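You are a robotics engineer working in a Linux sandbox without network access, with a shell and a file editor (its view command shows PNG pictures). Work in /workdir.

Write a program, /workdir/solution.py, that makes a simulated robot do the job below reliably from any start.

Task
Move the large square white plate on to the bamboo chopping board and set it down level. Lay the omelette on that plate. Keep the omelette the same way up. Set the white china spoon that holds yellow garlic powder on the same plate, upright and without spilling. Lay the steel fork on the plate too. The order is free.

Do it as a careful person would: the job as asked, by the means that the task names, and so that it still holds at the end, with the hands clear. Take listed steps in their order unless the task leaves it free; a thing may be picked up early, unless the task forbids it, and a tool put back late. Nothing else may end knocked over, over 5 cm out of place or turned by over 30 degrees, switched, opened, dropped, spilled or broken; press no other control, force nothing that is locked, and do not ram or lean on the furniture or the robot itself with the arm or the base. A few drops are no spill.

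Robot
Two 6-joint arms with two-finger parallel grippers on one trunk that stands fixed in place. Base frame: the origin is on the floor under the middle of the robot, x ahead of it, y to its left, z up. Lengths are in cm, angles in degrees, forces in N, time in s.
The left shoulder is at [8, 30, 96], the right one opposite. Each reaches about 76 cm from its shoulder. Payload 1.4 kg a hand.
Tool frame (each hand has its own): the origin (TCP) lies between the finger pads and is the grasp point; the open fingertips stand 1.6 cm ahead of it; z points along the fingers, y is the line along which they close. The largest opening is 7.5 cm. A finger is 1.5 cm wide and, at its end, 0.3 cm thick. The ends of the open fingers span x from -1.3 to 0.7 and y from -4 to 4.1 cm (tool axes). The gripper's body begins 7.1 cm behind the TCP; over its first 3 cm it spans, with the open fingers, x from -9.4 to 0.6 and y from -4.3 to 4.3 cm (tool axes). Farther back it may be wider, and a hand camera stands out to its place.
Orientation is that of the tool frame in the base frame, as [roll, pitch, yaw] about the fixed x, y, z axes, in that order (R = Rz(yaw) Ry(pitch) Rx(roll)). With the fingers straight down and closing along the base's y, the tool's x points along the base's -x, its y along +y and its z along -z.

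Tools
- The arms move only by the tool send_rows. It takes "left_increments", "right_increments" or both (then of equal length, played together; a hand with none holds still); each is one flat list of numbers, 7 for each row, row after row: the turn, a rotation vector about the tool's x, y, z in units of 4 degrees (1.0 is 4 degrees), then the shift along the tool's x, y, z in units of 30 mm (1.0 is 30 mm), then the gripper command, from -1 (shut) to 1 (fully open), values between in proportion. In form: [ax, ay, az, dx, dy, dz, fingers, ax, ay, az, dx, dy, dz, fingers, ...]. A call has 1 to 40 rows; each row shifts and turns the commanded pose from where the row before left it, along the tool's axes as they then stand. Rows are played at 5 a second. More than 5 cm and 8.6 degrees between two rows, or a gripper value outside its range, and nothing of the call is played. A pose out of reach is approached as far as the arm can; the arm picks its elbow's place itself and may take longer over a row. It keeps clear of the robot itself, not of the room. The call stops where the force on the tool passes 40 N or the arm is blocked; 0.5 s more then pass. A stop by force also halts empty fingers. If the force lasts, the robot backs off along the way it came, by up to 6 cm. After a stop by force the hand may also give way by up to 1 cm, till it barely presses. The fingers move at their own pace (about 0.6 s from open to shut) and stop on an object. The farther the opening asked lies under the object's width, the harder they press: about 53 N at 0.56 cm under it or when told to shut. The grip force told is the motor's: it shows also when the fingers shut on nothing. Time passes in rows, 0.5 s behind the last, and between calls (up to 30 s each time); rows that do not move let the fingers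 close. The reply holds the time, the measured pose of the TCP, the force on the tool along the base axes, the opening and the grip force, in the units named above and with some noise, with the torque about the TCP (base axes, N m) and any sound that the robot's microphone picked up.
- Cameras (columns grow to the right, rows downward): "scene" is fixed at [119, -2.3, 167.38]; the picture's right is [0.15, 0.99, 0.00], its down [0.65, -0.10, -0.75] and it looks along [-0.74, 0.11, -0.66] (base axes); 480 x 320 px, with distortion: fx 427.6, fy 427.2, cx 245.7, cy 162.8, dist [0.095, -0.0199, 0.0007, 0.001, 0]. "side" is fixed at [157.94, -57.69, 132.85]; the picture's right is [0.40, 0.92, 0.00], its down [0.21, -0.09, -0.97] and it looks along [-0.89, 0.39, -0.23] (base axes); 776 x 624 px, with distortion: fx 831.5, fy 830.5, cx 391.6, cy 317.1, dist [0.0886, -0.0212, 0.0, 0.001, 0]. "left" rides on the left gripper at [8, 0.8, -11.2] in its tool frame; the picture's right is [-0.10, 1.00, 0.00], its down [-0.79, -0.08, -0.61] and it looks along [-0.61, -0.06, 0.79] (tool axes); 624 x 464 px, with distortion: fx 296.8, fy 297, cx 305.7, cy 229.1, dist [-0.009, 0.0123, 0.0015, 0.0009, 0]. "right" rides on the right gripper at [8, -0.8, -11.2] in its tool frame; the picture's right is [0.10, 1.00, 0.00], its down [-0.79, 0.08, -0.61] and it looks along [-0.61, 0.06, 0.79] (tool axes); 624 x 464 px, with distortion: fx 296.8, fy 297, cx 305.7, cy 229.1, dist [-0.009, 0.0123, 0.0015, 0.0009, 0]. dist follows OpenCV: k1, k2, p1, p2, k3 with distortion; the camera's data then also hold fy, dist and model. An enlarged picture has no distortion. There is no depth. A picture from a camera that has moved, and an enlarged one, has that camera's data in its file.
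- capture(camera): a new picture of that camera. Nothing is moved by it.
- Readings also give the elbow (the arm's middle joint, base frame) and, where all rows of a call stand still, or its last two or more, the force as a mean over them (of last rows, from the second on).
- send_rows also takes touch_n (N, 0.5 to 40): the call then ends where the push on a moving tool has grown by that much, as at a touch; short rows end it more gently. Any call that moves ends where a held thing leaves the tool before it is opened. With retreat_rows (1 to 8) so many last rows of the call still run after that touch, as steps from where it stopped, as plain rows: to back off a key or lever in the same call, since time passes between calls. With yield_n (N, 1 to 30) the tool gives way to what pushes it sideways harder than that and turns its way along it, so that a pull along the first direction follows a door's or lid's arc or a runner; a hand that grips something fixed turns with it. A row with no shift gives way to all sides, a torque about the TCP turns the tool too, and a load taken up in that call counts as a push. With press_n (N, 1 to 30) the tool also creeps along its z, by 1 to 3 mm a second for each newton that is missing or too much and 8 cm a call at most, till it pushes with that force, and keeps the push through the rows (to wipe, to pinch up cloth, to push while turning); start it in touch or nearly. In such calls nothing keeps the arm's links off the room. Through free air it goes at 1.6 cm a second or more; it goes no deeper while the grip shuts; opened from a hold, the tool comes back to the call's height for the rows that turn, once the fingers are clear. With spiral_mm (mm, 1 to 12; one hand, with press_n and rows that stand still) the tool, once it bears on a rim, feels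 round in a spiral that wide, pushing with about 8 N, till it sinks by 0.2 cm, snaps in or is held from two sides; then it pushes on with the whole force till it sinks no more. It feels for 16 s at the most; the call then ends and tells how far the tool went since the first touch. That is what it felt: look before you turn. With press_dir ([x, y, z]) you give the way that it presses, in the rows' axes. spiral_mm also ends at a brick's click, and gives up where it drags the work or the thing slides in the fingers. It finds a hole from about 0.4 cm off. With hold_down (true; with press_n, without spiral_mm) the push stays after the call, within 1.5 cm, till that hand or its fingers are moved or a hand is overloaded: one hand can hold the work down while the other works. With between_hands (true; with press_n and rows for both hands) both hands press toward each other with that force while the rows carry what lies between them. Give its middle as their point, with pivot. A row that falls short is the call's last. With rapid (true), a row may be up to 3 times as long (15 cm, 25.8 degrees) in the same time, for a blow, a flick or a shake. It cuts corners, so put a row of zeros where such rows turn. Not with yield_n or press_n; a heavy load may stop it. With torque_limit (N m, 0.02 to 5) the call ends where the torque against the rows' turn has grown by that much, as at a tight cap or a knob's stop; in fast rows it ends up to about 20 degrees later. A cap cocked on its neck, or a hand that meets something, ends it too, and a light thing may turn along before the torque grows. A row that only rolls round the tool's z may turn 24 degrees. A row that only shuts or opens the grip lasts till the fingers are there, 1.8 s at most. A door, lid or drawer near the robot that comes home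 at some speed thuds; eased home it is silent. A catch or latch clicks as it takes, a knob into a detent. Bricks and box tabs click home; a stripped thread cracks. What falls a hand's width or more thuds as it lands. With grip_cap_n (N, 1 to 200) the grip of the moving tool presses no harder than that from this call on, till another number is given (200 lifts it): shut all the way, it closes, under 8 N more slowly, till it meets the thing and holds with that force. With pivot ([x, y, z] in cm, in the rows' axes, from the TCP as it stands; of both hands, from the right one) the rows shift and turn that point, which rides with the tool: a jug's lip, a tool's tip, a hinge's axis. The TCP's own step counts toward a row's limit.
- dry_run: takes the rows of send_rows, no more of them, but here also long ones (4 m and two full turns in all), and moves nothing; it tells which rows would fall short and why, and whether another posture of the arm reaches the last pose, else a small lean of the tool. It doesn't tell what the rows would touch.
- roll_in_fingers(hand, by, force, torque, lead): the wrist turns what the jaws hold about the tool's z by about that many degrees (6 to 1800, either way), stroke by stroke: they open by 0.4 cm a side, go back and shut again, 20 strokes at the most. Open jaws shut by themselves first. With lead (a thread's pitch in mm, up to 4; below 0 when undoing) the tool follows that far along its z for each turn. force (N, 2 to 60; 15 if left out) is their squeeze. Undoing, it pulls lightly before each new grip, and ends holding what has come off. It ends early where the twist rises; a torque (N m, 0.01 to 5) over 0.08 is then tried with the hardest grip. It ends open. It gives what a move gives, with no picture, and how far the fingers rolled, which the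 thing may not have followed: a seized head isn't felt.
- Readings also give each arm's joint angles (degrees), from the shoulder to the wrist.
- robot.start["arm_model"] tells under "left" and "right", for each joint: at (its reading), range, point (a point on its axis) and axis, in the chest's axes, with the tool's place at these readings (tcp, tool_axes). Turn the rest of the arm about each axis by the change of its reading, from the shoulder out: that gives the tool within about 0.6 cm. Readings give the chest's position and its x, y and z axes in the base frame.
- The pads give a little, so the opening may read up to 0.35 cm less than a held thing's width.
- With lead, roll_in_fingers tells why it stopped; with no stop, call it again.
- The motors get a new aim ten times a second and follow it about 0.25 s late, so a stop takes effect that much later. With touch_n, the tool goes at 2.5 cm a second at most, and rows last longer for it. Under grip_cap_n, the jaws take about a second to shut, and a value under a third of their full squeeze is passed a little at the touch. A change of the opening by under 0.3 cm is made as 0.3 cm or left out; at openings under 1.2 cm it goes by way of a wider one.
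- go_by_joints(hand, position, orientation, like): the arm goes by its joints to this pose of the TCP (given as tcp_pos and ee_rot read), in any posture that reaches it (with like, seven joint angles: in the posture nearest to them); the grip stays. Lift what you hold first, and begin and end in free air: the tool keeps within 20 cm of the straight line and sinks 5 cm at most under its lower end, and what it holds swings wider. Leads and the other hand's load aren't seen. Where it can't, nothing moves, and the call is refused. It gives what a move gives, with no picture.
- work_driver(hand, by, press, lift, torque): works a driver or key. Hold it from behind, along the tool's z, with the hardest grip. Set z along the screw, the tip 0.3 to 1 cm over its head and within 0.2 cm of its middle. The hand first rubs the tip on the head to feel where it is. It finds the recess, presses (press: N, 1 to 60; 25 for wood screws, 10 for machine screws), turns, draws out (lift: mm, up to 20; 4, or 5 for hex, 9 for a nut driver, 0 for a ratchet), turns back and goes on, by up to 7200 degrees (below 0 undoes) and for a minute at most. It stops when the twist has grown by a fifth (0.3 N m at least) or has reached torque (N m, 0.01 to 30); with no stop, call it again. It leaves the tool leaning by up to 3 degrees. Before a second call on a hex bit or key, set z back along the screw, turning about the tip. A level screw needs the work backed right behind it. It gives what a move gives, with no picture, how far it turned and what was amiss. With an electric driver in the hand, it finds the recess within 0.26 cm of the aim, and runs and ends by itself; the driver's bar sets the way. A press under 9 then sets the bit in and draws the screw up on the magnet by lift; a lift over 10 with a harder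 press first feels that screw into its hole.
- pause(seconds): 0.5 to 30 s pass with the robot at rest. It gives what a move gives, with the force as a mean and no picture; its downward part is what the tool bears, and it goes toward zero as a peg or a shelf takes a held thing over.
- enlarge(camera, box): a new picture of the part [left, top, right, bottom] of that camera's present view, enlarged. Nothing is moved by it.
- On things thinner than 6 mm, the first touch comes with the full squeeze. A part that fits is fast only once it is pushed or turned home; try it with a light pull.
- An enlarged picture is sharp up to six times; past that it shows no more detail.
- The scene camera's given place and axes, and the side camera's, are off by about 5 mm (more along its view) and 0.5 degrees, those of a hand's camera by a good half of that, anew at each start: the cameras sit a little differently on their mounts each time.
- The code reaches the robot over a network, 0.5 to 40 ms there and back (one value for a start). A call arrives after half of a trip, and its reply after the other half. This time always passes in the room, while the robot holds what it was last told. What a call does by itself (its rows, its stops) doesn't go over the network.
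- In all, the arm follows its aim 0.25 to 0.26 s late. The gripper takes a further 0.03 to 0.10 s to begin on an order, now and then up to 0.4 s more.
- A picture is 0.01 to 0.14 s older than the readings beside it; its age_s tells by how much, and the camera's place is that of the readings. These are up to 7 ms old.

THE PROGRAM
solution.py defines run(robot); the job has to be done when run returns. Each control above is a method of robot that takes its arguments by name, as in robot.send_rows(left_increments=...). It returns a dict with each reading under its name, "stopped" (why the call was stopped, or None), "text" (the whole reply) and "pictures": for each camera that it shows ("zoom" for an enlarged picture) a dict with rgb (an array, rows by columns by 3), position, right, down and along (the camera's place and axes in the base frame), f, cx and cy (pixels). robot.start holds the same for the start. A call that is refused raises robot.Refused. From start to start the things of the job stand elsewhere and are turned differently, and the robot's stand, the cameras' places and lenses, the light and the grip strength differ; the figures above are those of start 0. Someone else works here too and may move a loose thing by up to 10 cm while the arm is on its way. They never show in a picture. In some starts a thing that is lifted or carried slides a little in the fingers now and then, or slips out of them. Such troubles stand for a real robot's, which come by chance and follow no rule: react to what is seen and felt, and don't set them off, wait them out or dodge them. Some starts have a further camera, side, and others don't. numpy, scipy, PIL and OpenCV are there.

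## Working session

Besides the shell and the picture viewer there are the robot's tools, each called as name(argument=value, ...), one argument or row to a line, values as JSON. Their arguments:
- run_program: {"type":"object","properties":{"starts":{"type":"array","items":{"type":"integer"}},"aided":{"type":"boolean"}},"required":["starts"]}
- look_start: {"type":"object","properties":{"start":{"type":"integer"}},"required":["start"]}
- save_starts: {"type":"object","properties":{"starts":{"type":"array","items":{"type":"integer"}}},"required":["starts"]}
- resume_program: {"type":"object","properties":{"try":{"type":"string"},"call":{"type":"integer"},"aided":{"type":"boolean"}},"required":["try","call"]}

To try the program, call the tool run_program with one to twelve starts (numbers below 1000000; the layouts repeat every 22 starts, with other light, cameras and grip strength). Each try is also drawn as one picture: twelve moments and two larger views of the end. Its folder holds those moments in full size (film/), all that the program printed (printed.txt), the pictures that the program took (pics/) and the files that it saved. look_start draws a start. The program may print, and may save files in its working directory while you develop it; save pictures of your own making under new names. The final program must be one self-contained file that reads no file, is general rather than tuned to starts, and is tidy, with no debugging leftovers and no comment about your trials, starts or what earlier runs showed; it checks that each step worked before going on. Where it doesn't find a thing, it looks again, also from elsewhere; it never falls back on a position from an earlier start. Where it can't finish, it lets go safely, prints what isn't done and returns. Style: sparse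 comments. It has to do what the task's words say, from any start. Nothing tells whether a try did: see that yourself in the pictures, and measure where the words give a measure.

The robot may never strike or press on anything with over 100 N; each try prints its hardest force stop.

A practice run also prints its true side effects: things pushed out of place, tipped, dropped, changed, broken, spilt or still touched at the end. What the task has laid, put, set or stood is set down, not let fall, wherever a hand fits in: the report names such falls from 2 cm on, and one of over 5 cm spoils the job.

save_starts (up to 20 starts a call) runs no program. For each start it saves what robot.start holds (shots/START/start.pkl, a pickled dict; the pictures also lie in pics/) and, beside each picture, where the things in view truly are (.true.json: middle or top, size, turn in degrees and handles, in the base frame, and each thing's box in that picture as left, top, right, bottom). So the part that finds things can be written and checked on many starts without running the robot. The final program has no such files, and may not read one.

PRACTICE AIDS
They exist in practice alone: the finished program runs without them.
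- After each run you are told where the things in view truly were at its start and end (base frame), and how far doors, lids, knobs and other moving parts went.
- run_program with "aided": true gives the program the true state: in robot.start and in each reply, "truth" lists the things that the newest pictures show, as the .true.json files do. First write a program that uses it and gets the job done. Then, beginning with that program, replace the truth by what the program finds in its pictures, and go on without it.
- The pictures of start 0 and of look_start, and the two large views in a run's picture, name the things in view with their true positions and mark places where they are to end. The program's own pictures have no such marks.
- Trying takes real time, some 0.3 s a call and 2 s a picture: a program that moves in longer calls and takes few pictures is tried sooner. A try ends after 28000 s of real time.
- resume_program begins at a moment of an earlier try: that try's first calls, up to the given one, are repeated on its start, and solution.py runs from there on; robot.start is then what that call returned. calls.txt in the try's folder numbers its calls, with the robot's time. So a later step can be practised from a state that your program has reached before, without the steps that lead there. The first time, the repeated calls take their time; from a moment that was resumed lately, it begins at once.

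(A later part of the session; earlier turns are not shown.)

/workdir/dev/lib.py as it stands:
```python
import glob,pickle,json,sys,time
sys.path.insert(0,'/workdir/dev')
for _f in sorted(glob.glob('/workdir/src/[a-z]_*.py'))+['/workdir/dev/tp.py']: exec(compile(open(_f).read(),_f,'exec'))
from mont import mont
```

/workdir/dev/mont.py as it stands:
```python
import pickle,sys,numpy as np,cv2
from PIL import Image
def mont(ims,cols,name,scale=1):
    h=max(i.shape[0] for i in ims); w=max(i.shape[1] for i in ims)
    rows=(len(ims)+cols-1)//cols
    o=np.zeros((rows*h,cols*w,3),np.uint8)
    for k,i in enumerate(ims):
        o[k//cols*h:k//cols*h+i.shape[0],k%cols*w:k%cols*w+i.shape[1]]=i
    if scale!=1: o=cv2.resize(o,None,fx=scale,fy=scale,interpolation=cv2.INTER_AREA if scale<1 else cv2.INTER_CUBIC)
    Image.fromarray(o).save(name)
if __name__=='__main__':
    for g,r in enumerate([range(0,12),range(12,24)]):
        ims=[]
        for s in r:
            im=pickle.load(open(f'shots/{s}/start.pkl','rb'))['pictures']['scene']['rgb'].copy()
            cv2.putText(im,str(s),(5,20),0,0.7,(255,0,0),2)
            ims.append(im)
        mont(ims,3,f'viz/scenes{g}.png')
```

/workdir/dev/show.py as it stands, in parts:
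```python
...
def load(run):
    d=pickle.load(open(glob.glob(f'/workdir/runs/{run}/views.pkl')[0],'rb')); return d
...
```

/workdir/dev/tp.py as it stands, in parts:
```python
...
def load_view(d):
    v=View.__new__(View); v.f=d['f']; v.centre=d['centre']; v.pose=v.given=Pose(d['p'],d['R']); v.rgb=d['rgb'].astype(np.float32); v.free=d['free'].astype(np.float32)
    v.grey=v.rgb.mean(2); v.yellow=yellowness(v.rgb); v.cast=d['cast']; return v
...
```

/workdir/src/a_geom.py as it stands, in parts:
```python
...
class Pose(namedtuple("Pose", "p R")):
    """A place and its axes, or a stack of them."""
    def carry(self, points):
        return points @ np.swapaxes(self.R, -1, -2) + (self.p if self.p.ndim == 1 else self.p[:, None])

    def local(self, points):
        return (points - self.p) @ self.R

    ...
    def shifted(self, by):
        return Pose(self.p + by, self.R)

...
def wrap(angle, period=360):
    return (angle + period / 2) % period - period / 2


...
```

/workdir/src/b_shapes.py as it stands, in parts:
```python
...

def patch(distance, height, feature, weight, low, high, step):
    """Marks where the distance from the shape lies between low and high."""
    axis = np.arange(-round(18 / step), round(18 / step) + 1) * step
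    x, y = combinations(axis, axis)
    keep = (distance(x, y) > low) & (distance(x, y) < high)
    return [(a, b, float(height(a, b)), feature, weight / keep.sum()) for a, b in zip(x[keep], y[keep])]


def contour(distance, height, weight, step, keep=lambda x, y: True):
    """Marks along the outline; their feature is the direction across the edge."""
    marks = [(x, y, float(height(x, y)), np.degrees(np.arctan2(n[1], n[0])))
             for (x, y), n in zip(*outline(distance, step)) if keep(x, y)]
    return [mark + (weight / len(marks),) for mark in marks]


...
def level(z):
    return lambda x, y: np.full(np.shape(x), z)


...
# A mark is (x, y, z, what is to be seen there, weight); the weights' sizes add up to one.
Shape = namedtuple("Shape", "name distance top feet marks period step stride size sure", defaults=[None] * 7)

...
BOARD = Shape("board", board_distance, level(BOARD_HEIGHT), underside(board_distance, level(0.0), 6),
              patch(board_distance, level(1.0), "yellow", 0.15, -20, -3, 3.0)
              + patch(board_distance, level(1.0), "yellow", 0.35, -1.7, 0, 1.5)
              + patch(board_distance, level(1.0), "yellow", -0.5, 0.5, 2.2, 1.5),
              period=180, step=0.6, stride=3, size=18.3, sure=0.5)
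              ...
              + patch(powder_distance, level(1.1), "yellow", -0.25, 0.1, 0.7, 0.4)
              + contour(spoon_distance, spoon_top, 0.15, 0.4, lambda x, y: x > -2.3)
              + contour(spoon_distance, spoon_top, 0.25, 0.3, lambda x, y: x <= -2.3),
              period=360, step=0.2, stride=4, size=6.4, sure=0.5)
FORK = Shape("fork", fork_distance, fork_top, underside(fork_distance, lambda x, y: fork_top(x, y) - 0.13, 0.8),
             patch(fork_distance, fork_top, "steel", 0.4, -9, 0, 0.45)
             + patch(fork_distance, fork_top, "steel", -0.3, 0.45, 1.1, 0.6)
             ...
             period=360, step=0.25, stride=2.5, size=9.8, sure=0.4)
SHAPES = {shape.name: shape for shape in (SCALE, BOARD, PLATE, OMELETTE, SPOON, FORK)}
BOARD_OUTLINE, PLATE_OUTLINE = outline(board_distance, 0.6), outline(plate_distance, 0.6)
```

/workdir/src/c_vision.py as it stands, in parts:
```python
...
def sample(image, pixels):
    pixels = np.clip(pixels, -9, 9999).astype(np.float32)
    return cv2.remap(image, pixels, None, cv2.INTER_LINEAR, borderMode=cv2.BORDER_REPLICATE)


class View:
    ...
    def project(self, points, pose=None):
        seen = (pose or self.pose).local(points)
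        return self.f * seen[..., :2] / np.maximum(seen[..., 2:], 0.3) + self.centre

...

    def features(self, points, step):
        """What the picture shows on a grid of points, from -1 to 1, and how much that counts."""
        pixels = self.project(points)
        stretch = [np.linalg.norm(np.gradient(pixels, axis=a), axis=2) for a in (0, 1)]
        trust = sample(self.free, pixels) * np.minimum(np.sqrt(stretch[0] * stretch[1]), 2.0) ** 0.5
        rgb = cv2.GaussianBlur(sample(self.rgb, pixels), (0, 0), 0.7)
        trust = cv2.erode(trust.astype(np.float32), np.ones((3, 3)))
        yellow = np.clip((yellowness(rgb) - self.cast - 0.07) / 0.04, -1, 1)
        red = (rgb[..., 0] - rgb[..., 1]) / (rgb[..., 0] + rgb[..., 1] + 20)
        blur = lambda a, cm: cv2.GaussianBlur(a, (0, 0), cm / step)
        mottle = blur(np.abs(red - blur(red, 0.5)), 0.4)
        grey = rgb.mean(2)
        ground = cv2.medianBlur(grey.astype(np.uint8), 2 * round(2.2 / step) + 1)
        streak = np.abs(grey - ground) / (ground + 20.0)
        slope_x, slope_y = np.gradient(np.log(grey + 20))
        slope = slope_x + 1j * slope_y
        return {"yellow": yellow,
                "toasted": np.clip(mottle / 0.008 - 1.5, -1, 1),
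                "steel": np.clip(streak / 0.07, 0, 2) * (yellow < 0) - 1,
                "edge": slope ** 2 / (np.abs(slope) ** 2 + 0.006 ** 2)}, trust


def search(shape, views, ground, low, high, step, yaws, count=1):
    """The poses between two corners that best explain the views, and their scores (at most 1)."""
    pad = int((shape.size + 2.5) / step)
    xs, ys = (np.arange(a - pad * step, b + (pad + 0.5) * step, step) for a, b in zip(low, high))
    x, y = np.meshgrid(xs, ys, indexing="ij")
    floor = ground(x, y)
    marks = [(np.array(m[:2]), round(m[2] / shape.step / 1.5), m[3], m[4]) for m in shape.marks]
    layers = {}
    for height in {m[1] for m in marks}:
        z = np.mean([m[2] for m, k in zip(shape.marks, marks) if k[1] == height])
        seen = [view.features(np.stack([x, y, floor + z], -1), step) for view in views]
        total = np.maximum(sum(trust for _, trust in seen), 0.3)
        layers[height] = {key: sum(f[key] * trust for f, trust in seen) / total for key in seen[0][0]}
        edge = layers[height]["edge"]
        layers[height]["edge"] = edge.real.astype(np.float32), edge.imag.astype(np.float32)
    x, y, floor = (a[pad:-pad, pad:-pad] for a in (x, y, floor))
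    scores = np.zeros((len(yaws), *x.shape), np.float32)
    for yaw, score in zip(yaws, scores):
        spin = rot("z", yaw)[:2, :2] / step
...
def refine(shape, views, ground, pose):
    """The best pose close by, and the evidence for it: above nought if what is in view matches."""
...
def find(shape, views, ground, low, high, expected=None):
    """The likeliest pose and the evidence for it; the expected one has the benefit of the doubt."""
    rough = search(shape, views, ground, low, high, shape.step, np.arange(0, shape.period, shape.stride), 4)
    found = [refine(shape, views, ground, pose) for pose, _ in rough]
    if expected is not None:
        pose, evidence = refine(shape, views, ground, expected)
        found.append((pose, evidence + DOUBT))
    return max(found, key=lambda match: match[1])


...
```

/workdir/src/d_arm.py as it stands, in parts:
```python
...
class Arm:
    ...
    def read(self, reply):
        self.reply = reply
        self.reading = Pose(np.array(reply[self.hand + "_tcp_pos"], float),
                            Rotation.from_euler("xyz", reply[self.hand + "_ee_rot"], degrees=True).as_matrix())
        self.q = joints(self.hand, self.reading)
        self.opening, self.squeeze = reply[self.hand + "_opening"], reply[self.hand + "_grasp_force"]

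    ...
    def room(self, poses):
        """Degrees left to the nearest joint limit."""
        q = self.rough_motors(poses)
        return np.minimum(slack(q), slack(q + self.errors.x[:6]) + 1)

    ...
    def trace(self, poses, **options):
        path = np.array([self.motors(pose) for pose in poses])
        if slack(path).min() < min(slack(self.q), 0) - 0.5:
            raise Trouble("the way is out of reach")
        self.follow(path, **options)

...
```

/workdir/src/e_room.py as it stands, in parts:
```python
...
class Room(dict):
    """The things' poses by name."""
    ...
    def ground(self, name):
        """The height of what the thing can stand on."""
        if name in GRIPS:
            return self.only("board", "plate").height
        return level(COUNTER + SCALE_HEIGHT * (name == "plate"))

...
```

```bash
cd /workdir/dev && python3 fk3.py fork \
 in_h:steel2,in_p:steel2,in_t:busy0.016,c_h:F0.12,c_n:F0.12,c_head:F0.12,c_end:F0.12,tines:F0.12,o_end_t:F0.12,o_end_h:F0.12,r_h:busy0.016,r_head:busy0.016 \
 in_h:steel2,in_p:steel2,in_t:busy0.016,c_h:E0.2,c_n:E0.2,c_head:E0.2,c_end:E0.2,tines:E0.2,o_end_t:E0.2,o_end_h:E0.2,r_h:busy0.016,r_head:busy0.016 \
 in_h:busy0.016,in_p:busy0.016,in_t:busy0.016,c_h:E0.2,c_n:E0.2,c_head:E0.2,c_end:E0.2,end_t:busy0.016,end_h:busy0.016,r_h:busy0.016,r_n:busy0.016,r_head:busy0.016 \
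 in_h:steel2,in_p:steel2,in_t:busy0.016,c_h:E0.2,c_n:E0.2,c_head:E0.2,c_end:E0.2,end_t:busy0.016,end_h:busy0.016,r_h:busy0.016,r_n:busy0.016,r_head:busy0.016 \
 in_h:steel2,in_p:steel2,in_t:busy0.016,c_h:E0.5,c_n:E0.5,c_head:E0.5,c_end:E0.5,tines:E0.5,o_end_t:E0.5,o_end_h:E0.5,o_ring:E0.5
```

```text
149
  pos [-0.05  0.01  0.09] other [ 0.02 -0.04 -0.17] flip [0.02 0.09 0.26] shift [0.02 0.04 0.12]
   seen -0.27, in_h:steel2 0.07, in_p:steel2 0.01, in_t:busy0.016 0.11, c_h:F0.12 0.08, c_n:F0.12 0.08, c_head:F0.12 0.08, c_end:F0.12 0.21, tines:F0.12 0.04, o_end_t:F0.12 -0.14, o_end_h:F0.12 -0.06, r_h:busy0.016 -0.05, r_head:busy0.016 0.08
153
  pos [-0.07 -0.    0.1 ] other [ 0.01 -0.03 -0.19] flip [-0.    0.1   0.28] shift [0.03 0.05 0.14]
   seen -0.26, in_h:steel2 0.08, in_p:steel2 0.01, in_t:busy0.016 0.14, c_h:E0.2 0.06, c_n:E0.2 -0.02, c_head:E0.2 0.08, c_end:E0.2 0.23, tines:E0.2 -0.07, o_end_t:E0.2 -0.12, o_end_h:E0.2 -0.09, r_h:busy0.016 -0.03, r_head:busy0.016 0.07
144
  pos [-0.    0.03  0.11] other [ 0.07 -0.05 -0.22] flip [0.01 0.13 0.29] shift [0.07 0.11 0.2 ]
   seen -0.40, in_h:busy0.016 0.09, in_p:busy0.016 0.02, in_t:busy0.016 0.12, c_h:E0.2 0.10, c_n:E0.2 -0.02, c_head:E0.2 0.10, c_end:E0.2 0.23, end_t:busy0.016 -0.05, end_h:busy0.016 -0.06, r_h:busy0.016 -0.06, r_n:busy0.016 0.07, r_head:busy0.016 0.08
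142
  pos [-0.05  0.    0.11] other [ 0.09 -0.05 -0.22] flip [0.02 0.11 0.33] shift [0.05 0.11 0.21]
   seen -0.34, in_h:steel2 0.09, in_p:steel2 -0.01, in_t:busy0.016 0.14, c_h:E0.2 0.07, c_n:E0.2 -0.04, c_head:E0.2 0.08, c_end:E0.2 0.25, end_t:busy0.016 -0.05, end_h:busy0.016 -0.06, r_h:busy0.016 -0.06, r_n:busy0.016 0.08, r_head:busy0.016 0.08
184
  pos [-0.08 -0.    0.07] other [ 0.03 -0.03 -0.16] flip [-0.    0.07  0.2 ] shift [0.02 0.04 0.13]
   seen -0.25, in_h:steel2 0.05, in_p:steel2 -0.01, in_t:busy0.016 0.14, c_h:E0.5 0.07, c_n:E0.5 0.02, c_head:E0.5 0.10, c_end:E0.5 0.28, tines:E0.5 -0.09, o_end_t:E0.5 -0.13, o_end_h:E0.5 -0.11, o_ring:E0.5 0.02
```

```bash
cd /workdir && python3 - <<'EOF'
s=open('src/c_vision.py').read()
def rep(a,b):
    global s
    assert s.count(a)==1,(s.count(a),a)
    s=s.replace(a,b)
rep('def features(self, points, step):','def features(self, points, step, contrast):')
a=s.index('        grey = rgb.mean(2)\n        ground'); b=s.index('def search(')
s=s[:a]+'''        shade = np.log(rgb.mean(2) + 20)
        glint = blur(np.abs(shade - blur(shade, 0.25)), 0.12)
        slope_x, slope_y = np.gradient(shade, step)
        slope = slope_x + 1j * slope_y
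        return {"yellow": yellow,
                "toasted": np.clip(mottle / 0.008 - 1.5, -1, 1),
                "glinting": np.clip(glint / 0.016, 0, 2) * (yellow < 0) - 1,
                "edge": slope ** 2 / (np.abs(slope) ** 2 + contrast ** 2)}, trust


'''+s[b:]
rep('floor + z], -1), step) for view','floor + z], -1), step, shape.contrast) for view')
rep('shape.stride), 4)','shape.stride), 6)')
open('src/c_vision.py','w').write(s)
s=open('src/b_shapes.py').read()
rep('period step stride size sure", defaults=[None] * 7','period step stride size sure contrast", defaults=[None] * 7 + [0.05]')
a=s.index('             patch(fork_distance, fork_top, "steel", 0.4'); b=s.index('SHAPES = ')
s=s[:a]+'''             patch(fork_distance, fork_top, "glinting", 0.15, -9, 0, 0.45, lambda x: x < 6)
             + patch(fork_distance, fork_top, "glinting", 0.18, -9, 0, 0.45, lambda x: x > 6)
             + patch(fork_distance, fork_top, "glinting", -0.07, 0.45, 1.1, 0.6, lambda x: x < 0)
             + patch(fork_distance, fork_top, "glinting", -0.12, 0.4, 1.6, 0.6, lambda x: abs(x) > 10)
             + contour(fork_distance, fork_top, 0.32, 0.5, lambda x: abs(x) < 9.2)
             + contour(fork_distance, fork_top, 0.16, 0.15, lambda x: x < -9.2),
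             period=360, step=0.2, stride=2, size=9.8, sure=0.35, contrast=0.2)
'''+s[b:]
rep('def patch(distance, height, feature, weight, low, high, step):','def patch(distance, height, feature, weight, low, high, step, along=np.isfinite):')
rep('(distance(x, y) < high)\n','(distance(x, y) < high) & along(x)\n')
rep('keep=lambda x, y: True','along=np.isfinite'); rep('if keep(x, y)]','if along(x)]')
rep('lambda x, y: x > -2.3','lambda x: x > -2.3'); rep('lambda x, y: x <= -2.3','lambda x: x <= -2.3')
open('src/b_shapes.py','w').write(s)
EOF
cat > dev/ev.py <<'EOF'
# offline: re-run logged finds with the present finder; prints only the doubtful ones
from lib import *
import multiprocessing as mp
cv2.setNumThreads(1)
def job(a):
    run,names=a; d=pickle.load(open(run+'/views.pkl','rb')); out=[]; last=[]
    for f in d['finds']:
        name=f['name']
        if name not in names or not f['truth'] or f['held'] and name!='board': continue
        key=(name,len(f['ids']),tuple(np.round(f['truth'][0])),tuple(np.round(np.array(f['low'])/3)),tuple(np.round(d['views'][f['ids'][0]]['p']/2)))
        if key in last: continue
        last.append(key)
        sh=SHAPES[name]; room=Room({k:Pose(*v) for k,v in f['room'].items()}); views=[load_view(d['views'][i]) for i in f['ids']]
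        g=room.ground(name); t=Pose(*f['truth']); t0=time.time()
        c=[refine(sh,views,g,p) for p,_ in search(sh,views,g,f['low'],f['high'],sh.step,np.arange(0,sh.period,sh.stride),6)]
        def off(p): return t.local(p.p), wrap(p.yaw-t.yaw,sh.period)
        good=[k for k,x in enumerate(c) if np.hypot(*off(x[0])[0][:2])<2.5 and abs(off(x[0])[1])<25]; bad=[x for k,x in enumerate(c) if k not in good]
        o=dict(id=f"{run[-11:]} #{f['n']} {name} {len(views)}v z{t.p[2]:.1f}",name=name,t=time.time()-t0,inside=(t.p[:2]>f['low']).all() and (t.p[:2]<f['high']).all(),good=None,bad=None,rank=good[0] if good else 9)
        if good: p,e=max([c[k] for k in good],key=lambda x:x[1]); o['good']=(e,*off(p))
        if bad: p,e=max(bad,key=lambda x:x[1]); o['bad']=(e,*off(p))
        far=[e for p,e in bad if np.hypot(*off(p)[0][:2])>sh.size]; o['far']=max(far+[-1])
        out.append(o)
    return out
if __name__=='__main__':
    runs=sorted(sum([glob.glob('/workdir/runs/'+r) for r in sys.argv[2:]],[]))
    with mp.Pool(2) as p: R=sum(p.map(job,[(r,sys.argv[1].split(',')) for r in runs],1),[])
    for name in sys.argv[1].split(','):
        Q=[o for o in R if o['name']==name]; G=[o for o in Q if o['good']]
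        print(name,len(Q),'good',np.percentile([o['good'][0] for o in G],[0,5,50]).round(2),'far',np.percentile([o['far'] for o in Q],[100,95,50]).round(2),'rank',np.bincount([o['rank'] for o in G]),'time',round(max(o['t'] for o in Q)),
              'err95',np.percentile(np.abs([np.r_[o['good'][1][:2],o['good'][2]] for o in G]),[50,95,100],axis=0).round(1).tolist())
        for o in Q:
            g,b=o['good'],o['bad']
            if o['inside'] and (not g or g[0]<0.06 or b and g[0]-b[0]<0.06) or o['far']>0:
                print('  ',o['id'],'|',f"good {g[0]:.2f} {g[1][:2].round(1)} {g[2]:.0f}" if g else 'NONE' if o['inside'] else 'outside','|',b and f"bad {b[0]:.2f} {b[1][:2].round()} {b[2]:.0f} far {o['far']:.2f}")
EOF
cd dev && time python3 ev.py fork '013_*'
```

```text
fork 80 good [0.05 0.19 0.3 ] far [ 0.23  0.22 -0.01] rank [64  3  0  1] time 15 err95 [[0.2, 0.1, 0.8], [1.3, 0.4, 2.2], [2.4, 1.6, 10.6]]
   /013_start1 #56 fork 3v z90.0 | good 0.32 [0.2 0.1] -1 | bad 0.11 [-1. -2.] 162 far 0.07
   /013_start1 #64 fork 2v z90.0 | good 0.18 [-1.5  0. ] 1 | bad 0.11 [-1. -2.] 162 far 0.08
   /013_start1 #90 fork 2v z90.0 | good 0.19 [0.2 0.4] 1 | bad 0.07 [5. 2.] 160 far 0.06
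   /013_start1 #116 fork 2v z90.0 | good 0.30 [-0.2  0. ] 1 | bad 0.08 [ -1. -13.] -14 far 0.08
   /013_start1 #120 fork 2v z90.0 | good 0.31 [-0.2  0.1] 1 | bad 0.09 [-1. -0.] 175 far 0.02
   /013_start1 #179 fork 3v z93.0 | good 0.20 [ 0.4 -0.1] -3 | bad 0.15 [ 0. -0.] 177 far 0.08
   /013_start1 #180 fork 1v z93.0 | outside | bad 0.04 [ 20. -18.] 119 far 0.04
   /013_start1 #184 fork 1v z93.0 | outside | bad 0.04 [ 22. -24.] 120 far 0.04
   013_start10 #55 fork 3v z90.0 | good 0.33 [-0.5 -0.2] 0 | bad 0.22 [-63. -17.] -85 far 0.22
   013_start10 #56 fork 1v z90.0 | outside | bad 0.22 [-63. -17.] -86 far 0.22
   013_start10 #120 fork 1v z90.0 | outside | bad 0.23 [-63. -17.] -85 far 0.23
   013_start11 #54 fork 3v z90.0 | good 0.34 [-0.2 -0.2] -1 | bad 0.07 [-14.  -4.] 31 far 0.07
   013_start11 #61 fork 2v z90.0 | good 0.36 [-0.1 -0.2] -0 | bad 0.18 [3. 0.] -173 far 0.03
   013_start11 #87 fork 2v z90.0 | good 0.36 [-0.1 -0.2] 0 | bad 0.12 [3. 0.] -173 far 0.04
   013_start11 #114 fork 2v z90.0 | good 0.29 [ 0.4 -0.3] 1 | bad 0.17 [-4. -0.] 2 far 0.04
   013_start11 #118 fork 2v z90.0 | good 0.28 [0.6 0. ] -1 | bad 0.16 [ 3. -0.] 177 far 0.07
   013_start13 #53 fork 3v z90.0 | good 0.30 [0.2 0.4] -0 | bad 0.21 [42. 15.] 98 far 0.21
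   013_start13 #54 fork 1v z90.0 | outside | bad 0.18 [42. 16.] 98 far 0.18
   013_start13 #135 fork 1v z90.0 | outside | bad 0.21 [42. 15.] 99 far 0.21
   013_start14 #56 fork 3v z90.0 | good 0.25 [ 0.1 -0.1] -0 | bad 0.22 [-46. -34.] -61 far 0.22
   013_start14 #57 fork 1v z90.0 | outside | bad 0.23 [-46. -35.] -61 far 0.23
   013_start15 #82 fork 3v z90.0 | good 0.38 [-0.4 -0.1] 1 | bad 0.19 [-61. -30.] -71 far 0.19
   013_start15 #83 fork 1v z90.0 | outside | bad 0.21 [-61. -29.] -73 far 0.21
   /013_start3 #57 fork 3v z90.0 | good 0.32 [ 0.1 -0. ] -0 | bad 0.16 [-0. -0.] 173 far 0.15
   /013_start3 #90 fork 2v z90.0 | good 0.05 [-0.1 -1.6] -11 | bad 0.12 [-4. -6.] 114 far -0.01
   /013_start3 #128 fork 3v z90.0 | good 0.26 [-0.  -0.1] -0 | bad 0.15 [51. -1.] 161 far 0.15
   /013_start5 #55 fork 3v z90.0 | good 0.24 [ 0.4 -0.1] -3 | bad 0.19 [-1. -1.] 177 far 0.15
   /013_start5 #56 fork 1v z90.0 | outside | bad 0.15 [54. 24.] 178 far 0.15
   /013_start6 #53 fork 3v z90.0 | good 0.36 [-0.  0.] 1 | bad 0.11 [-1.  0.] -175 far 0.03
   /013_start6 #113 fork 2v z90.0 | good 0.30 [0.2 0.1] 1 | bad 0.15 [-4. -0.] 1 far 0.07
   /013_start6 #117 fork 2v z90.0 | good 0.26 [ 0.6 -0.1] 2 | bad 0.14 [0. 1.] -175 far 0.13
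   /013_start7 #56 fork 3v z90.0 | good 0.37 [-0.6  0.3] -1 | bad 0.23 [6. 8.] -94 far 0.23
   /013_start7 #115 fork 2v z90.0 | good 0.30 [-0.7  0.2] -0 | bad 0.12 [ 2. -0.] 174 far 0.05
   /013_start7 #119 fork 2v z90.0 | good 0.26 [-1.1  0.3] 1 | bad 0.10 [6. 8.] -92 far 0.10
   /013_start8 #55 fork 3v z90.0 | good 0.37 [0.5 0.1] -1 | bad 0.19 [40. 18.] 100 far 0.19
   /013_start8 #62 fork 2v z90.0 | good 0.18 [ 0.1 -0. ] -2 | bad 0.04 [-4. -4.] 12 far 0.02
   /013_start8 #88 fork 2v z90.0 | NONE | bad 0.06 [-3. -3.] 10 far -1.00
   /013_start8 #114 fork 2v z90.0 | good 0.22 [-1.9 -0.2] -1 | bad 0.09 [ 4. -3.] 9 far 0.02
   /013_start8 #126 fork 3v z90.0 | good 0.36 [ 0.1 -0.1] -1 | bad 0.19 [39. 11.] 97 far 0.19
   /013_start8 #158 fork 1v z93.1 | good 0.27 [ 0.1 -0.2] 2 | bad 0.22 [0. 0.] -178 far -1.00
   /013_start9 #56 fork 3v z90.0 | good 0.39 [0.3 0. ] 0 | bad 0.11 [ 2. -1.] 172 far 0.09
   /013_start9 #90 fork 2v z90.0 | NONE | bad 0.06 [1. 4.] -30 far -0.10
   /013_start9 #121 fork 2v z90.0 | good 0.25 [ 0.3 -0. ] -0 | bad 0.08 [-0.  0.] -176 far 0.04
real	3m46.527s
user	7m2.348s
sys	0m2.510s
```

```bash
cd /workdir && sed -i 's/sure=0.35, contrast=0.2/sure=0.42, contrast=0.2/' src/b_shapes.py && cd dev && time python3 ev.py spoon,omelette,plate,board '013_*' | cut -c1-170
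```

```text
spoon 85 good [0.15 0.19 0.29] far [ 0.12  0.06 -1.  ] rank [80  4] time 8 err95 [[0.1, 0.1, 2.1], [0.3, 0.4, 5.9], [0.5, 0.8, 16.8]]
   /013_start1 #112 spoon 2v z92.4 | good 0.19 [ 0.5 -0.2] 1 | bad 0.15 [ 1. -0.] -149 far -1.00
   /013_start1 #176 spoon 1v z92.0 | good 0.20 [-0.2  0.8] 17 | bad 0.20 [-0.  1.] 173 far -1.00
   013_start11 #53 spoon 3v z90.0 | good 0.41 [-0.   0.1] -1 | bad 0.26 [-0.  0.] 179 far 0.07
   013_start11 #107 spoon 3v z90.0 | good 0.39 [-0.1 -0. ] -3 | bad 0.22 [-0. -0.] 177 far 0.08
   013_start11 #141 spoon 2v z90.0 | good 0.29 [-0.1  0. ] -2 | bad 0.26 [-0. -0.] 175 far -1.00
   013_start11 #145 spoon 2v z90.0 | good 0.21 [-0.1 -0.2] -4 | bad 0.20 [-0. -0.] -180 far -0.01
   013_start15 #81 spoon 3v z90.0 | good 0.20 [-0.  -0.2] -5 | bad 0.15 [-0. -0.] -170 far 0.07
   013_start15 #88 spoon 2v z90.0 | good 0.17 [-0.1 -0.1] -0 | bad 0.13 [-0. -0.] 179 far -1.00
   /013_start3 #56 spoon 3v z90.0 | good 0.28 [0.2 0.1] 6 | bad 0.18 [0. 0.] 174 far 0.02
   /013_start5 #54 spoon 3v z90.0 | good 0.31 [-0.  -0.2] -5 | bad 0.18 [-0. -0.] -177 far 0.05
   /013_start6 #54 spoon 3v z90.0 | good 0.38 [ 0.1 -0.1] 2 | bad 0.22 [0. 0.] 142 far 0.05
   /013_start7 #54 spoon 3v z90.0 | good 0.28 [0.  0.3] 4 | bad 0.18 [0. 0.] 129 far 0.01
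   /013_start7 #88 spoon 2v z90.0 | good 0.25 [0.1 0. ] 2 | bad 0.21 [0. 0.] -178 far -1.00
   /013_start7 #92 spoon 2v z90.0 | good 0.27 [ 0. -0.] 2 | bad 0.23 [-0. -0.] 169 far -1.00
   /013_start8 #54 spoon 3v z90.0 | good 0.41 [0.2 0. ] 3 | bad 0.17 [0. 0.] 177 far 0.09
   /013_start9 #57 spoon 3v z90.0 | good 0.39 [0.  0.2] 2 | bad 0.18 [0. 0.] -174 far 0.12
omelette 68 good [0.21 0.27 0.47] far [-0.41 -0.48 -1.  ] rank [67  1] time 1 err95 [[0.1, 0.1, 1.5], [0.5, 0.5, 7.6], [0.8, 0.7, 11.1]]
plate 61 good [0.11 0.27 0.45] far [ 0.07  0.05 -1.  ] rank [61] time 1 err95 [[0.2, 0.2, 0.7], [1.4, 1.3, 1.5], [2.2, 1.6, 13.0]]
   /013_start1 #7 plate 1v z91.8 | good 0.42 [-0.  -0.5] 1 | bad 0.03 [-28.  -3.] 5 far 0.03
   013_start11 #5 plate 1v z91.8 | good 0.24 [0.4 0.3] 3 | bad 0.03 [-26.   4.] 1 far 0.03
   013_start13 #5 plate 1v z91.8 | good 0.28 [-0.7  0.8] 1 | bad 0.07 [-27.   7.] 4 far 0.07
   /013_start3 #7 plate 1v z91.8 | good 0.40 [-0.8  0.3] -2 | bad 0.05 [-25.   8.] 2 far 0.05
   /013_start5 #5 plate 1v z91.8 | good 0.37 [-0.2 -1.2] -1 | bad 0.05 [-24.   5.] 2 far 0.05
   /013_start6 #5 plate 1v z91.8 | good 0.30 [0.1 0.6] -1 | bad 0.05 [-27.   5.] 2 far 0.05
   /013_start7 #5 plate 1v z91.8 | good 0.38 [-0.2  1.1] 1 | bad 0.04 [-1.  1.] -36 far 0.02
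   /013_start8 #5 plate 1v z91.8 | good 0.14 [-2.2  0.6] 1 | bad 0.05 [-28.   0.] 1 far 0.05
   /013_start9 #5 plate 1v z91.8 | good 0.34 [1.5 0.3] 0 | bad 0.05 [-24.   6.] -3 far 0.05
board 38 good [0.12 0.14 0.44] far [-1. -1. -1.] rank [34  3] time 1 err95 [[0.4, 0.4, 0.3], [1.7, 1.7, 7.7], [2.0, 2.0, 8.8]]
   /013_start3 #44 board 1v z90.0 | good 0.18 [0.8 1.6] -8 | bad 0.13 [ 4. -3.] 87 far -1.00
   /013_start5 #41 board 1v z90.0 | good 0.16 [1.  1.8] -9 | bad 0.14 [ 4. -0.] -88 far -1.00
   /013_start7 #42 board 1v z90.0 | NONE | bad 0.15 [ 1. -2.] 14 far -1.00
   /013_start9 #44 board 1v z90.0 | good 0.15 [0.5 1.7] -8 | bad 0.14 [ 4. -0.] -88 far -1.00
real	2m30.914s
user	4m53.382s
sys	0m1.737s
```

```bash
cd /workdir && grep -E "TRUE|find|lay |!!|plan m" runs/013_start1/trace.txt | cut -c1-125 | sed -n '26,82p'
```

```text
#59 laying_plan . left fork -> plan m=-0.25 lean=35 bank=0 hold=(0.56 0.00 1.85 y180) place=(53.92 2.20 93.64 y-31)
#60 laying_plan . left omelette -> plan m=-0.33 lean=35 bank=0 hold=(-0.44 -0.00 1.88 y-180) place=(50.55 -1.50 93.23 y-31)
#64 find omelette 2v (51.10 23.18 90.00 y23) score 0.62 off [0.13 0.01 0.  ] 0
#64 find fork 2v (41.10 29.10 90.03 y-78) score 0.30 off [0.15 0.27 0.03] 0
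#64 find spoon 2v (57.60 30.80 90.00 y112) score 0.40 off [ 0.07 -0.06  0.  ] -1
#64 close_in . omelette -> plan m=-0.33 lean=35 bank=0 hold=(-0.44 -0.00 1.88 y-180) place=(50.55 -1.50 93.23 y-31)
#68 find omelette 2v (51.10 23.42 90.00 y23) score 0.62 off [0.13 0.25 0.  ] 0
      TRUE #71 omelette [51.4, 23.1, 91.0] yaw None tilt None
#73 find omelette 2v (50.74 23.30 90.00 y22) score 0.44 off [-0.13  0.03 -0.1 ] 8
      TRUE #74 omelette [51.1, 23.3, 92.3] yaw None tilt None
      TRUE #75 omelette [50.8, -1.3, 97.1] yaw None tilt None
#77 find omelette 2v (50.67 -0.10 97.06 y-23) score 0.26 off [0.3  1.03 0.56] -4
      TRUE #78 omelette [50.9, -1.5, 96.6] yaw None tilt None
      TRUE #79 omelette [51.0, -1.6, 93.8] yaw None tilt None
      TRUE #80 omelette [51.0, -1.6, 93.6] yaw None tilt None
      TRUE #81 omelette [51.0, -1.6, 93.5] yaw None tilt None
#86 find omelette 2v (50.43 -1.02 92.95 y-30) score 0.53 off [-0.15  0.41  0.35] -6
#86 lay . omelette
#86 laying_plan . left spoon -> plan m=-0.34 lean=40 bank=0 hold=(0.48 0.08 1.84 y10) place=(55.53 5.89 93.03 y149)
#86 laying_plan . left fork -> plan m=-0.37 lean=30 bank=0 hold=(-2.39 0.00 1.88 y-180) place=(53.92 2.20 93.68 y-41)
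#86 laying_plan . left spoon -> plan m=-0.34 lean=40 bank=0 hold=(0.48 0.08 1.84 y10) place=(55.53 5.89 93.03 y149)
#90 find spoon 2v (57.52 31.12 90.00 y114) score 0.42 off [-0.01  0.26  0.  ] 1
#90 find fork 2v (41.40 29.70 90.03 y-74) score 0.15 off [0.45 0.87 0.03] 4
#90 close_in . spoon -> plan m=-0.34 lean=40 bank=0 hold=(0.48 0.08 1.84 y10) place=(55.53 5.89 93.03 y149)
#94 find spoon 2v (57.36 31.04 90.00 y116) score 0.45 off [-0.17  0.18  0.  ] 3
      TRUE #97 china garlic spoon [58.8, 28.8, 91.5] yaw 114.0 tilt 0
#99 find spoon 2v (57.68 30.80 90.00 y113) score 0.33 off [0.17 0.16 0.  ] -1
      TRUE #100 china garlic spoon [58.7, 28.8, 92.3] yaw 114.0 tilt 0
      TRUE #101 china garlic spoon [57.9, 4.7, 96.4] yaw 147.0 tilt 1
#103 find spoon 2v (55.71 5.92 94.67 y148) score 0.26 off [-0.22  0.05 -0.13] 1
      TRUE #104 china garlic spoon [58.0, 4.8, 95.6] yaw 148.0 tilt 0
      TRUE #105 china garlic spoon [57.9, 4.7, 95.6] yaw 148.0 tilt 0
      TRUE #106 china garlic spoon [57.9, 4.7, 94.5] yaw 148.0 tilt 0
      TRUE #107 china garlic spoon [57.9, 4.7, 93.9] yaw 148.0 tilt 0
#112 find spoon 2v (55.53 6.29 92.80 y146) score 0.30 off [-0.39  0.45  0.4 ] -2
#112 lay . spoon
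#112 laying_plan . left fork -> plan m=-0.34 lean=30 bank=0 hold=(-2.39 0.00 1.88 y180) place=(53.92 2.20 93.68 y-41)
#112 laying_plan . left fork -> plan m=-0.34 lean=30 bank=0 hold=(-2.39 0.00 1.88 y180) place=(53.92 2.20 93.68 y-41)
      TRUE #114 fork [50.6, 25.1, 91.1] yaw -75.0 tilt 0
#116 find fork 2v (49.70 26.95 90.03 y-74) score 0.22 off [-0.36  1.68  0.03] 1
#116 laying_plan . left fork -> plan m=-0.43 lean=35 bank=0 hold=(-2.44 0.00 1.85 y180) place=(53.92 2.20 93.68 y-41)
#120 find fork 2v (49.80 27.05 90.03 y-74) score 0.32 off [-0.26  1.78  0.03] 0
#120 close_in . fork -> plan m=-0.43 lean=35 bank=0 hold=(-2.44 0.00 1.85 y180) place=(53.92 2.20 93.68 y-41)
#124 find fork 2v (49.80 26.95 90.03 y-75) score 0.26 off [-0.26  1.68  0.03] -0
      TRUE #128 fork [50.7, 25.1, 91.1] yaw -76.0 tilt 0
#130 find fork 2v (49.80 25.95 90.06 y-79) score 0.19 off [-0.36  0.68  0.06] -4
      TRUE #131 fork [50.6, 25.1, 92.0] yaw -76.0 tilt 0
      TRUE #132 square dinner plate [54.4, -6.4, 93.0] yaw -107.0 tilt 0
      TRUE #132 omelette [50.2, -7.6, 93.5] yaw None tilt None
      TRUE #132 china garlic spoon [59.2, -5.6, 93.9] yaw 117.0 tilt 0
      TRUE #132 fork [55.6, 1.3, 95.6] yaw -40.0 tilt 6
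#134 find fork 2v (54.61 2.37 94.96 y-36) score 0.06 off [-0.56  0.88  1.46] 4
      TRUE #135 china garlic spoon [59.5, -5.5, 94.0] yaw 117.0 tilt 10
      TRUE #135 fork [55.8, 1.2, 95.4] yaw -39.0 tilt 6
      TRUE #136 china garlic spoon [59.8, -5.3, 94.3] yaw 118.0 tilt 28
      TRUE #136 fork [55.8, 1.2, 95.0] yaw -40.0 tilt 5
      TRUE #137 china garlic spoon [59.8, -5.3, 94.4] yaw 118.0 tilt 30
```

View /workdir/runs/013_start1/film.png

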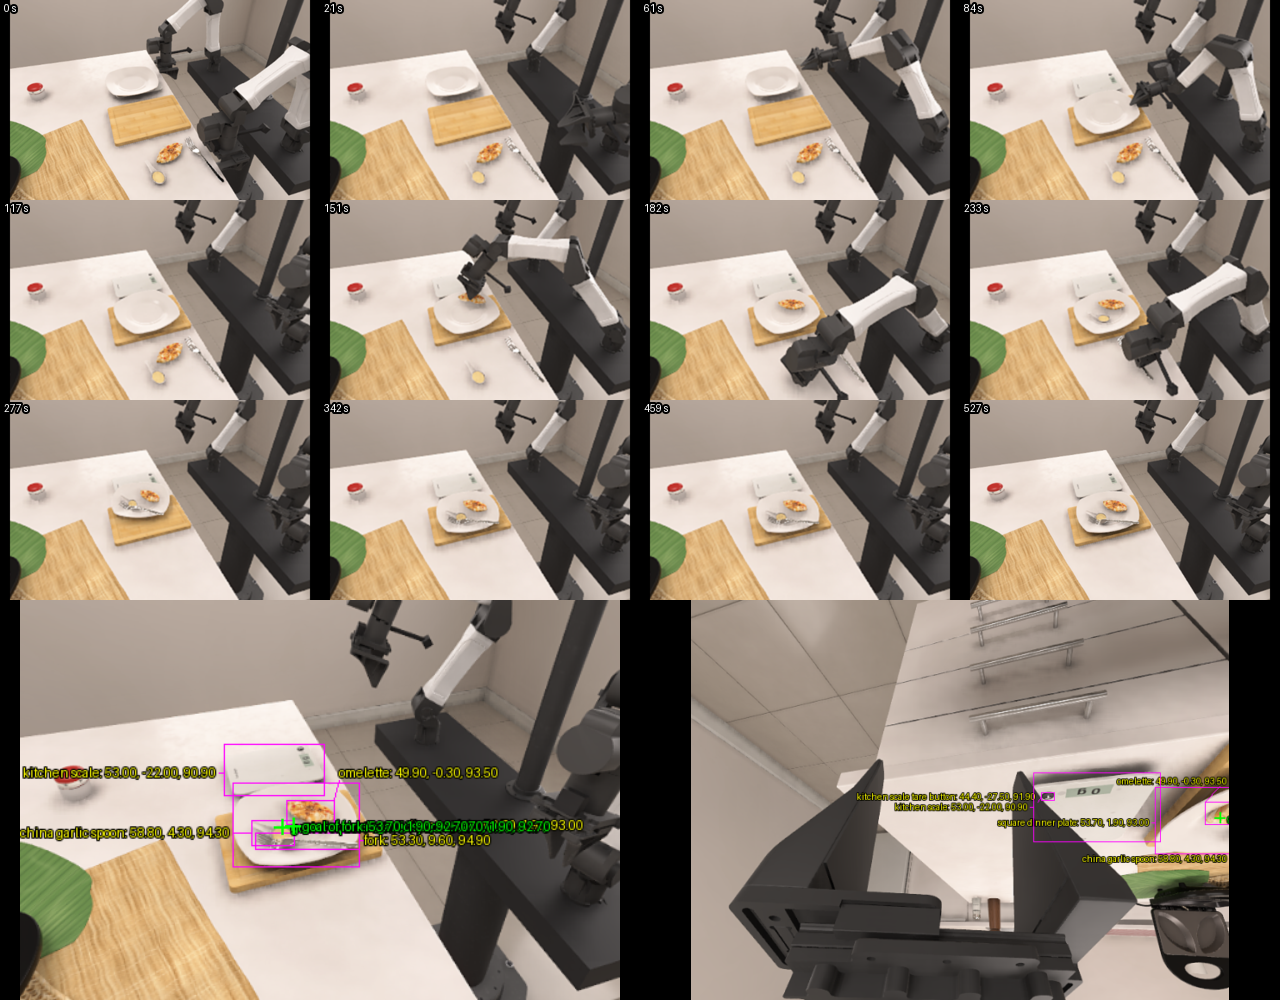

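```bash
cd /workdir && cat > dev/b1.py <<'EOF'
from lib import *
for run in sorted(glob.glob('/workdir/runs/013_*')):
    d=pickle.load(open(run+'/views.pkl','rb'))
    for f in d['finds']:
        if f['name']=='board' and f['held']:
            views=[load_view(d['views'][i]) for i in f['ids']]; e=Pose(*f['expected']); out=[]
            for dx,dy in [(0,0),(3,0),(-3,0),(0,3),(0,-3),(0,5),(0,-5),(5,5),(-8,0)]:
                p=e.shifted([dx,dy,0]); p,s=next(search(BOARD,views,level(90.),p.p[:2],p.p[:2],0.3,np.array([p.yaw])))
                marks=p.carry(np.array([m[:3] for m in BOARD.marks])); seen=sample(views[0].free,views[0].project(marks)[None])[0]@np.abs([m[4] for m in BOARD.marks]); out.append(s/seen)
                if not dx and not dy: s0=seen
            print(run[-8:],round(s0,2),np.array(out)); break
EOF
cd dev && python3 b1.py; cd ..; python3 - <<'EOF'
import glob,re,numpy as np
# jumps of things that were not in the hand
for run in sorted(glob.glob('runs/013_*')):
    L=open(run+'/trace.txt').read().split('\n'); held=False
    for i,l in enumerate(L):
        if 'TRUE' in l:
            nxt=next(x for x in L[i:] if x.startswith('#'))
            if ' travel ' in nxt: print(run[-8:],l.strip())
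EOF
```

```text
3_start1 0.51 [ 0.97  0.6   0.51  0.47  0.24  0.39  0.43 -0.01  0.48]
_start10 0.48 [ 0.95  0.68  0.37  0.31  0.4   0.43  0.39 -0.03  0.54]
_start11 0.49 [0.96 0.64 0.38 0.36 0.31 0.34 0.48 0.03 0.49]
_start13 0.47 [ 0.92  0.69  0.41  0.35  0.39  0.21  0.44 -0.    0.4 ]
_start14 0.45 [0.94 0.69 0.39 0.43 0.35 0.44 0.35 0.05 0.45]
_start15 0.49 [ 0.81  0.49  0.32  0.18  0.48  0.42  0.44 -0.1   0.44]
3_start3 0.35 [0.96 0.7  0.15 0.53 0.48 0.24 0.46 0.01 0.13]
3_start5 0.31 [ 0.95  0.65  0.21  0.52  0.48  0.24  0.39 -0.01  0.27]
3_start6 0.51 [0.92 0.61 0.38 0.41 0.22 0.34 0.42 0.01 0.47]
3_start7 0.35 [ 0.97  0.71  0.17  0.46  0.49  0.29  0.43  0.04 -0.05]
3_start8 0.48 [ 0.93  0.58  0.4   0.4   0.42  0.3   0.54 -0.06  0.47]
3_start9 0.32 [ 0.91  0.62  0.1   0.56  0.58  0.26  0.47 -0.05  0.33]
3_start1 TRUE #114 fork [50.6, 25.1, 91.1] yaw -75.0 tilt 0
```

```bash
cd /workdir && cat > dev/slide.py <<'EOF'
from lib import *
import re
for run in sorted(sum([glob.glob('/workdir/runs/'+r) for r in sys.argv[1:]],[])):
    log=pickle.load(open(run+'/calls.pkl','rb')); rel={}
    for l in open(run+'/trace.txt'):
        m=re.match(r'\s+TRUE #(\d+) (.*) \[(.*)\] yaw (\S+) tilt (\S+)',l)
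        if not m: continue
        n=int(m[1]); c=np.array(eval(m[3])); k=n-1
        while 'left_tcp_pos' not in log[k][2]: k-=1
        r=log[k][2]; T=Pose(np.array(r['left_tcp_pos']),Rotation.from_euler('xyz',r['left_ee_rot'],degrees=True).as_matrix())
        if r['left_grasp_force']<0.5 or np.linalg.norm(T.p-c)>(15 if 'plate' in m[2] else 5): continue
        yaw=0 if m[4]=='None' else wrap(float(m[4])-np.degrees(np.arctan2(T.R[1,1],T.R[0,1])))
        rel.setdefault(m[2].split()[-1],[]).append([*T.local(c),yaw,0 if m[5]=='None' else float(m[5]),r['left_opening']])
    print(run[-8:],' | '.join(f"{k[:3]} d{np.ptp(np.array(v)[1:,:3],axis=0).round(1) if len(v)>1 else ''} yaw{np.ptp(np.unwrap(np.array(v)[:,3],period=360)):.0f} tilt{np.array(v)[:,4].max():.0f} o{v[0][5]:.1f}-{v[-1][5]:.1f}" for k,v in rel.items()))
EOF
cd dev && python3 slide.py '013_*'
```

```text
3_start1 pla d[4.  7.5 2.8] yaw74 tilt2 o0.4-0.4 | ome d[0.3 0.3 0.5] yaw0 tilt0 o3.8-3.8 | spo d[0.1 0.5 0.3] yaw1 tilt1 o3.9-3.9 | for d[0.5 0.7 0.3] yaw4 tilt6 o0.8-0.8
_start10 pla d[0.2 1.  0.1] yaw4 tilt1 o0.4-0.4 | ome d[0.1 0.1 0.4] yaw0 tilt0 o3.9-3.9 | spo d[0.1 0.5 0.1] yaw0 tilt1 o4.0-4.0
_start11 pla d[0.4 0.4 0.3] yaw6 tilt1 o0.4-0.4 | ome d[0.1 0.2 0.3] yaw0 tilt0 o3.9-3.9 | spo d[1.  0.7 0.4] yaw28 tilt4 o4.0-4.2 | for d[0.2 0.3 0.1] yaw1 tilt1 o0.8-0.8
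_start13 pla d[0.1 0.5 0.1] yaw5 tilt1 o0.4-0.4 | ome d[0.4 0.3 0.5] yaw0 tilt0 o3.8-3.8 | spo d[0.4 0.3 0.1] yaw0 tilt1 o4.0-4.0
_start14 pla d[0.5 1.  0.2] yaw4 tilt1 o0.4-0.4 | ome d[0.3 0.1 0.4] yaw0 tilt0 o3.8-3.8 | spo d[0.3 0.3 0.1] yaw0 tilt0 o4.0-4.0
_start15 pla d[0.2 0.4 0.2] yaw6 tilt1 o0.4-0.4 | ome d[0.2 0.9 0.4] yaw0 tilt0 o3.7-3.7 | spo d[0.2 0.7 0.2] yaw5 tilt8 o4.0-4.0
3_start3 pla d[0.4 0.6 0.1] yaw5 tilt1 o0.4-0.4 | ome d[0.1 0.2 0.4] yaw0 tilt0 o3.7-3.7 | spo d[0.1 0.2 0.2] yaw0 tilt0 o4.2-4.2 | for d[0.3 0.3 0.1] yaw1 tilt1 o0.6-0.6
3_start5 pla d[0.3 0.5 0.3] yaw6 tilt1 o0.4-0.4 | ome d[0.3 0.6 0.4] yaw0 tilt0 o3.8-3.8 | spo d[0.2 0.4 0.1] yaw1 tilt0 o4.0-4.0
3_start6 pla d[0.3 0.4 0.1] yaw4 tilt1 o0.4-0.4 | ome d[0.1 0.1 0.2] yaw0 tilt0 o3.9-3.9 | spo d[0.3 0.2 0.1] yaw1 tilt1 o4.0-4.0 | for d[0.1 0.4 0.1] yaw0 tilt1 o0.8-0.8
3_start7 pla d[0.1 0.1 0.3] yaw4 tilt1 o0.4-0.4 | ome d[0.5 0.5 0.4] yaw0 tilt0 o3.8-3.7 | spo d[0.2 0.4 0.3] yaw1 tilt1 o4.2-4.2 | for d[0.3 0.9 0.2] yaw1 tilt1 o0.7-0.7
3_start8 pla d[0.4 0.6 0.3] yaw6 tilt2 o0.4-0.4 | ome d[0.2 0.1 0.3] yaw0 tilt0 o3.9-3.9 | spo d[0.2 0.2 0.2] yaw1 tilt1 o4.0-4.0 | for d[0.4 0.2 0.1] yaw1 tilt4 o0.6-0.6
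3_start9 pla d[0.4 0.6 0.3] yaw19 tilt4 o0.4-0.4 | ome d[0.2 0.2 0.3] yaw0 tilt0 o3.9-3.9 | spo d[0.  0.1 0.2] yaw1 tilt3 o4.0-4.0 | for d[0.2 0.3 0.1] yaw1 tilt2 o0.7-0.6
```

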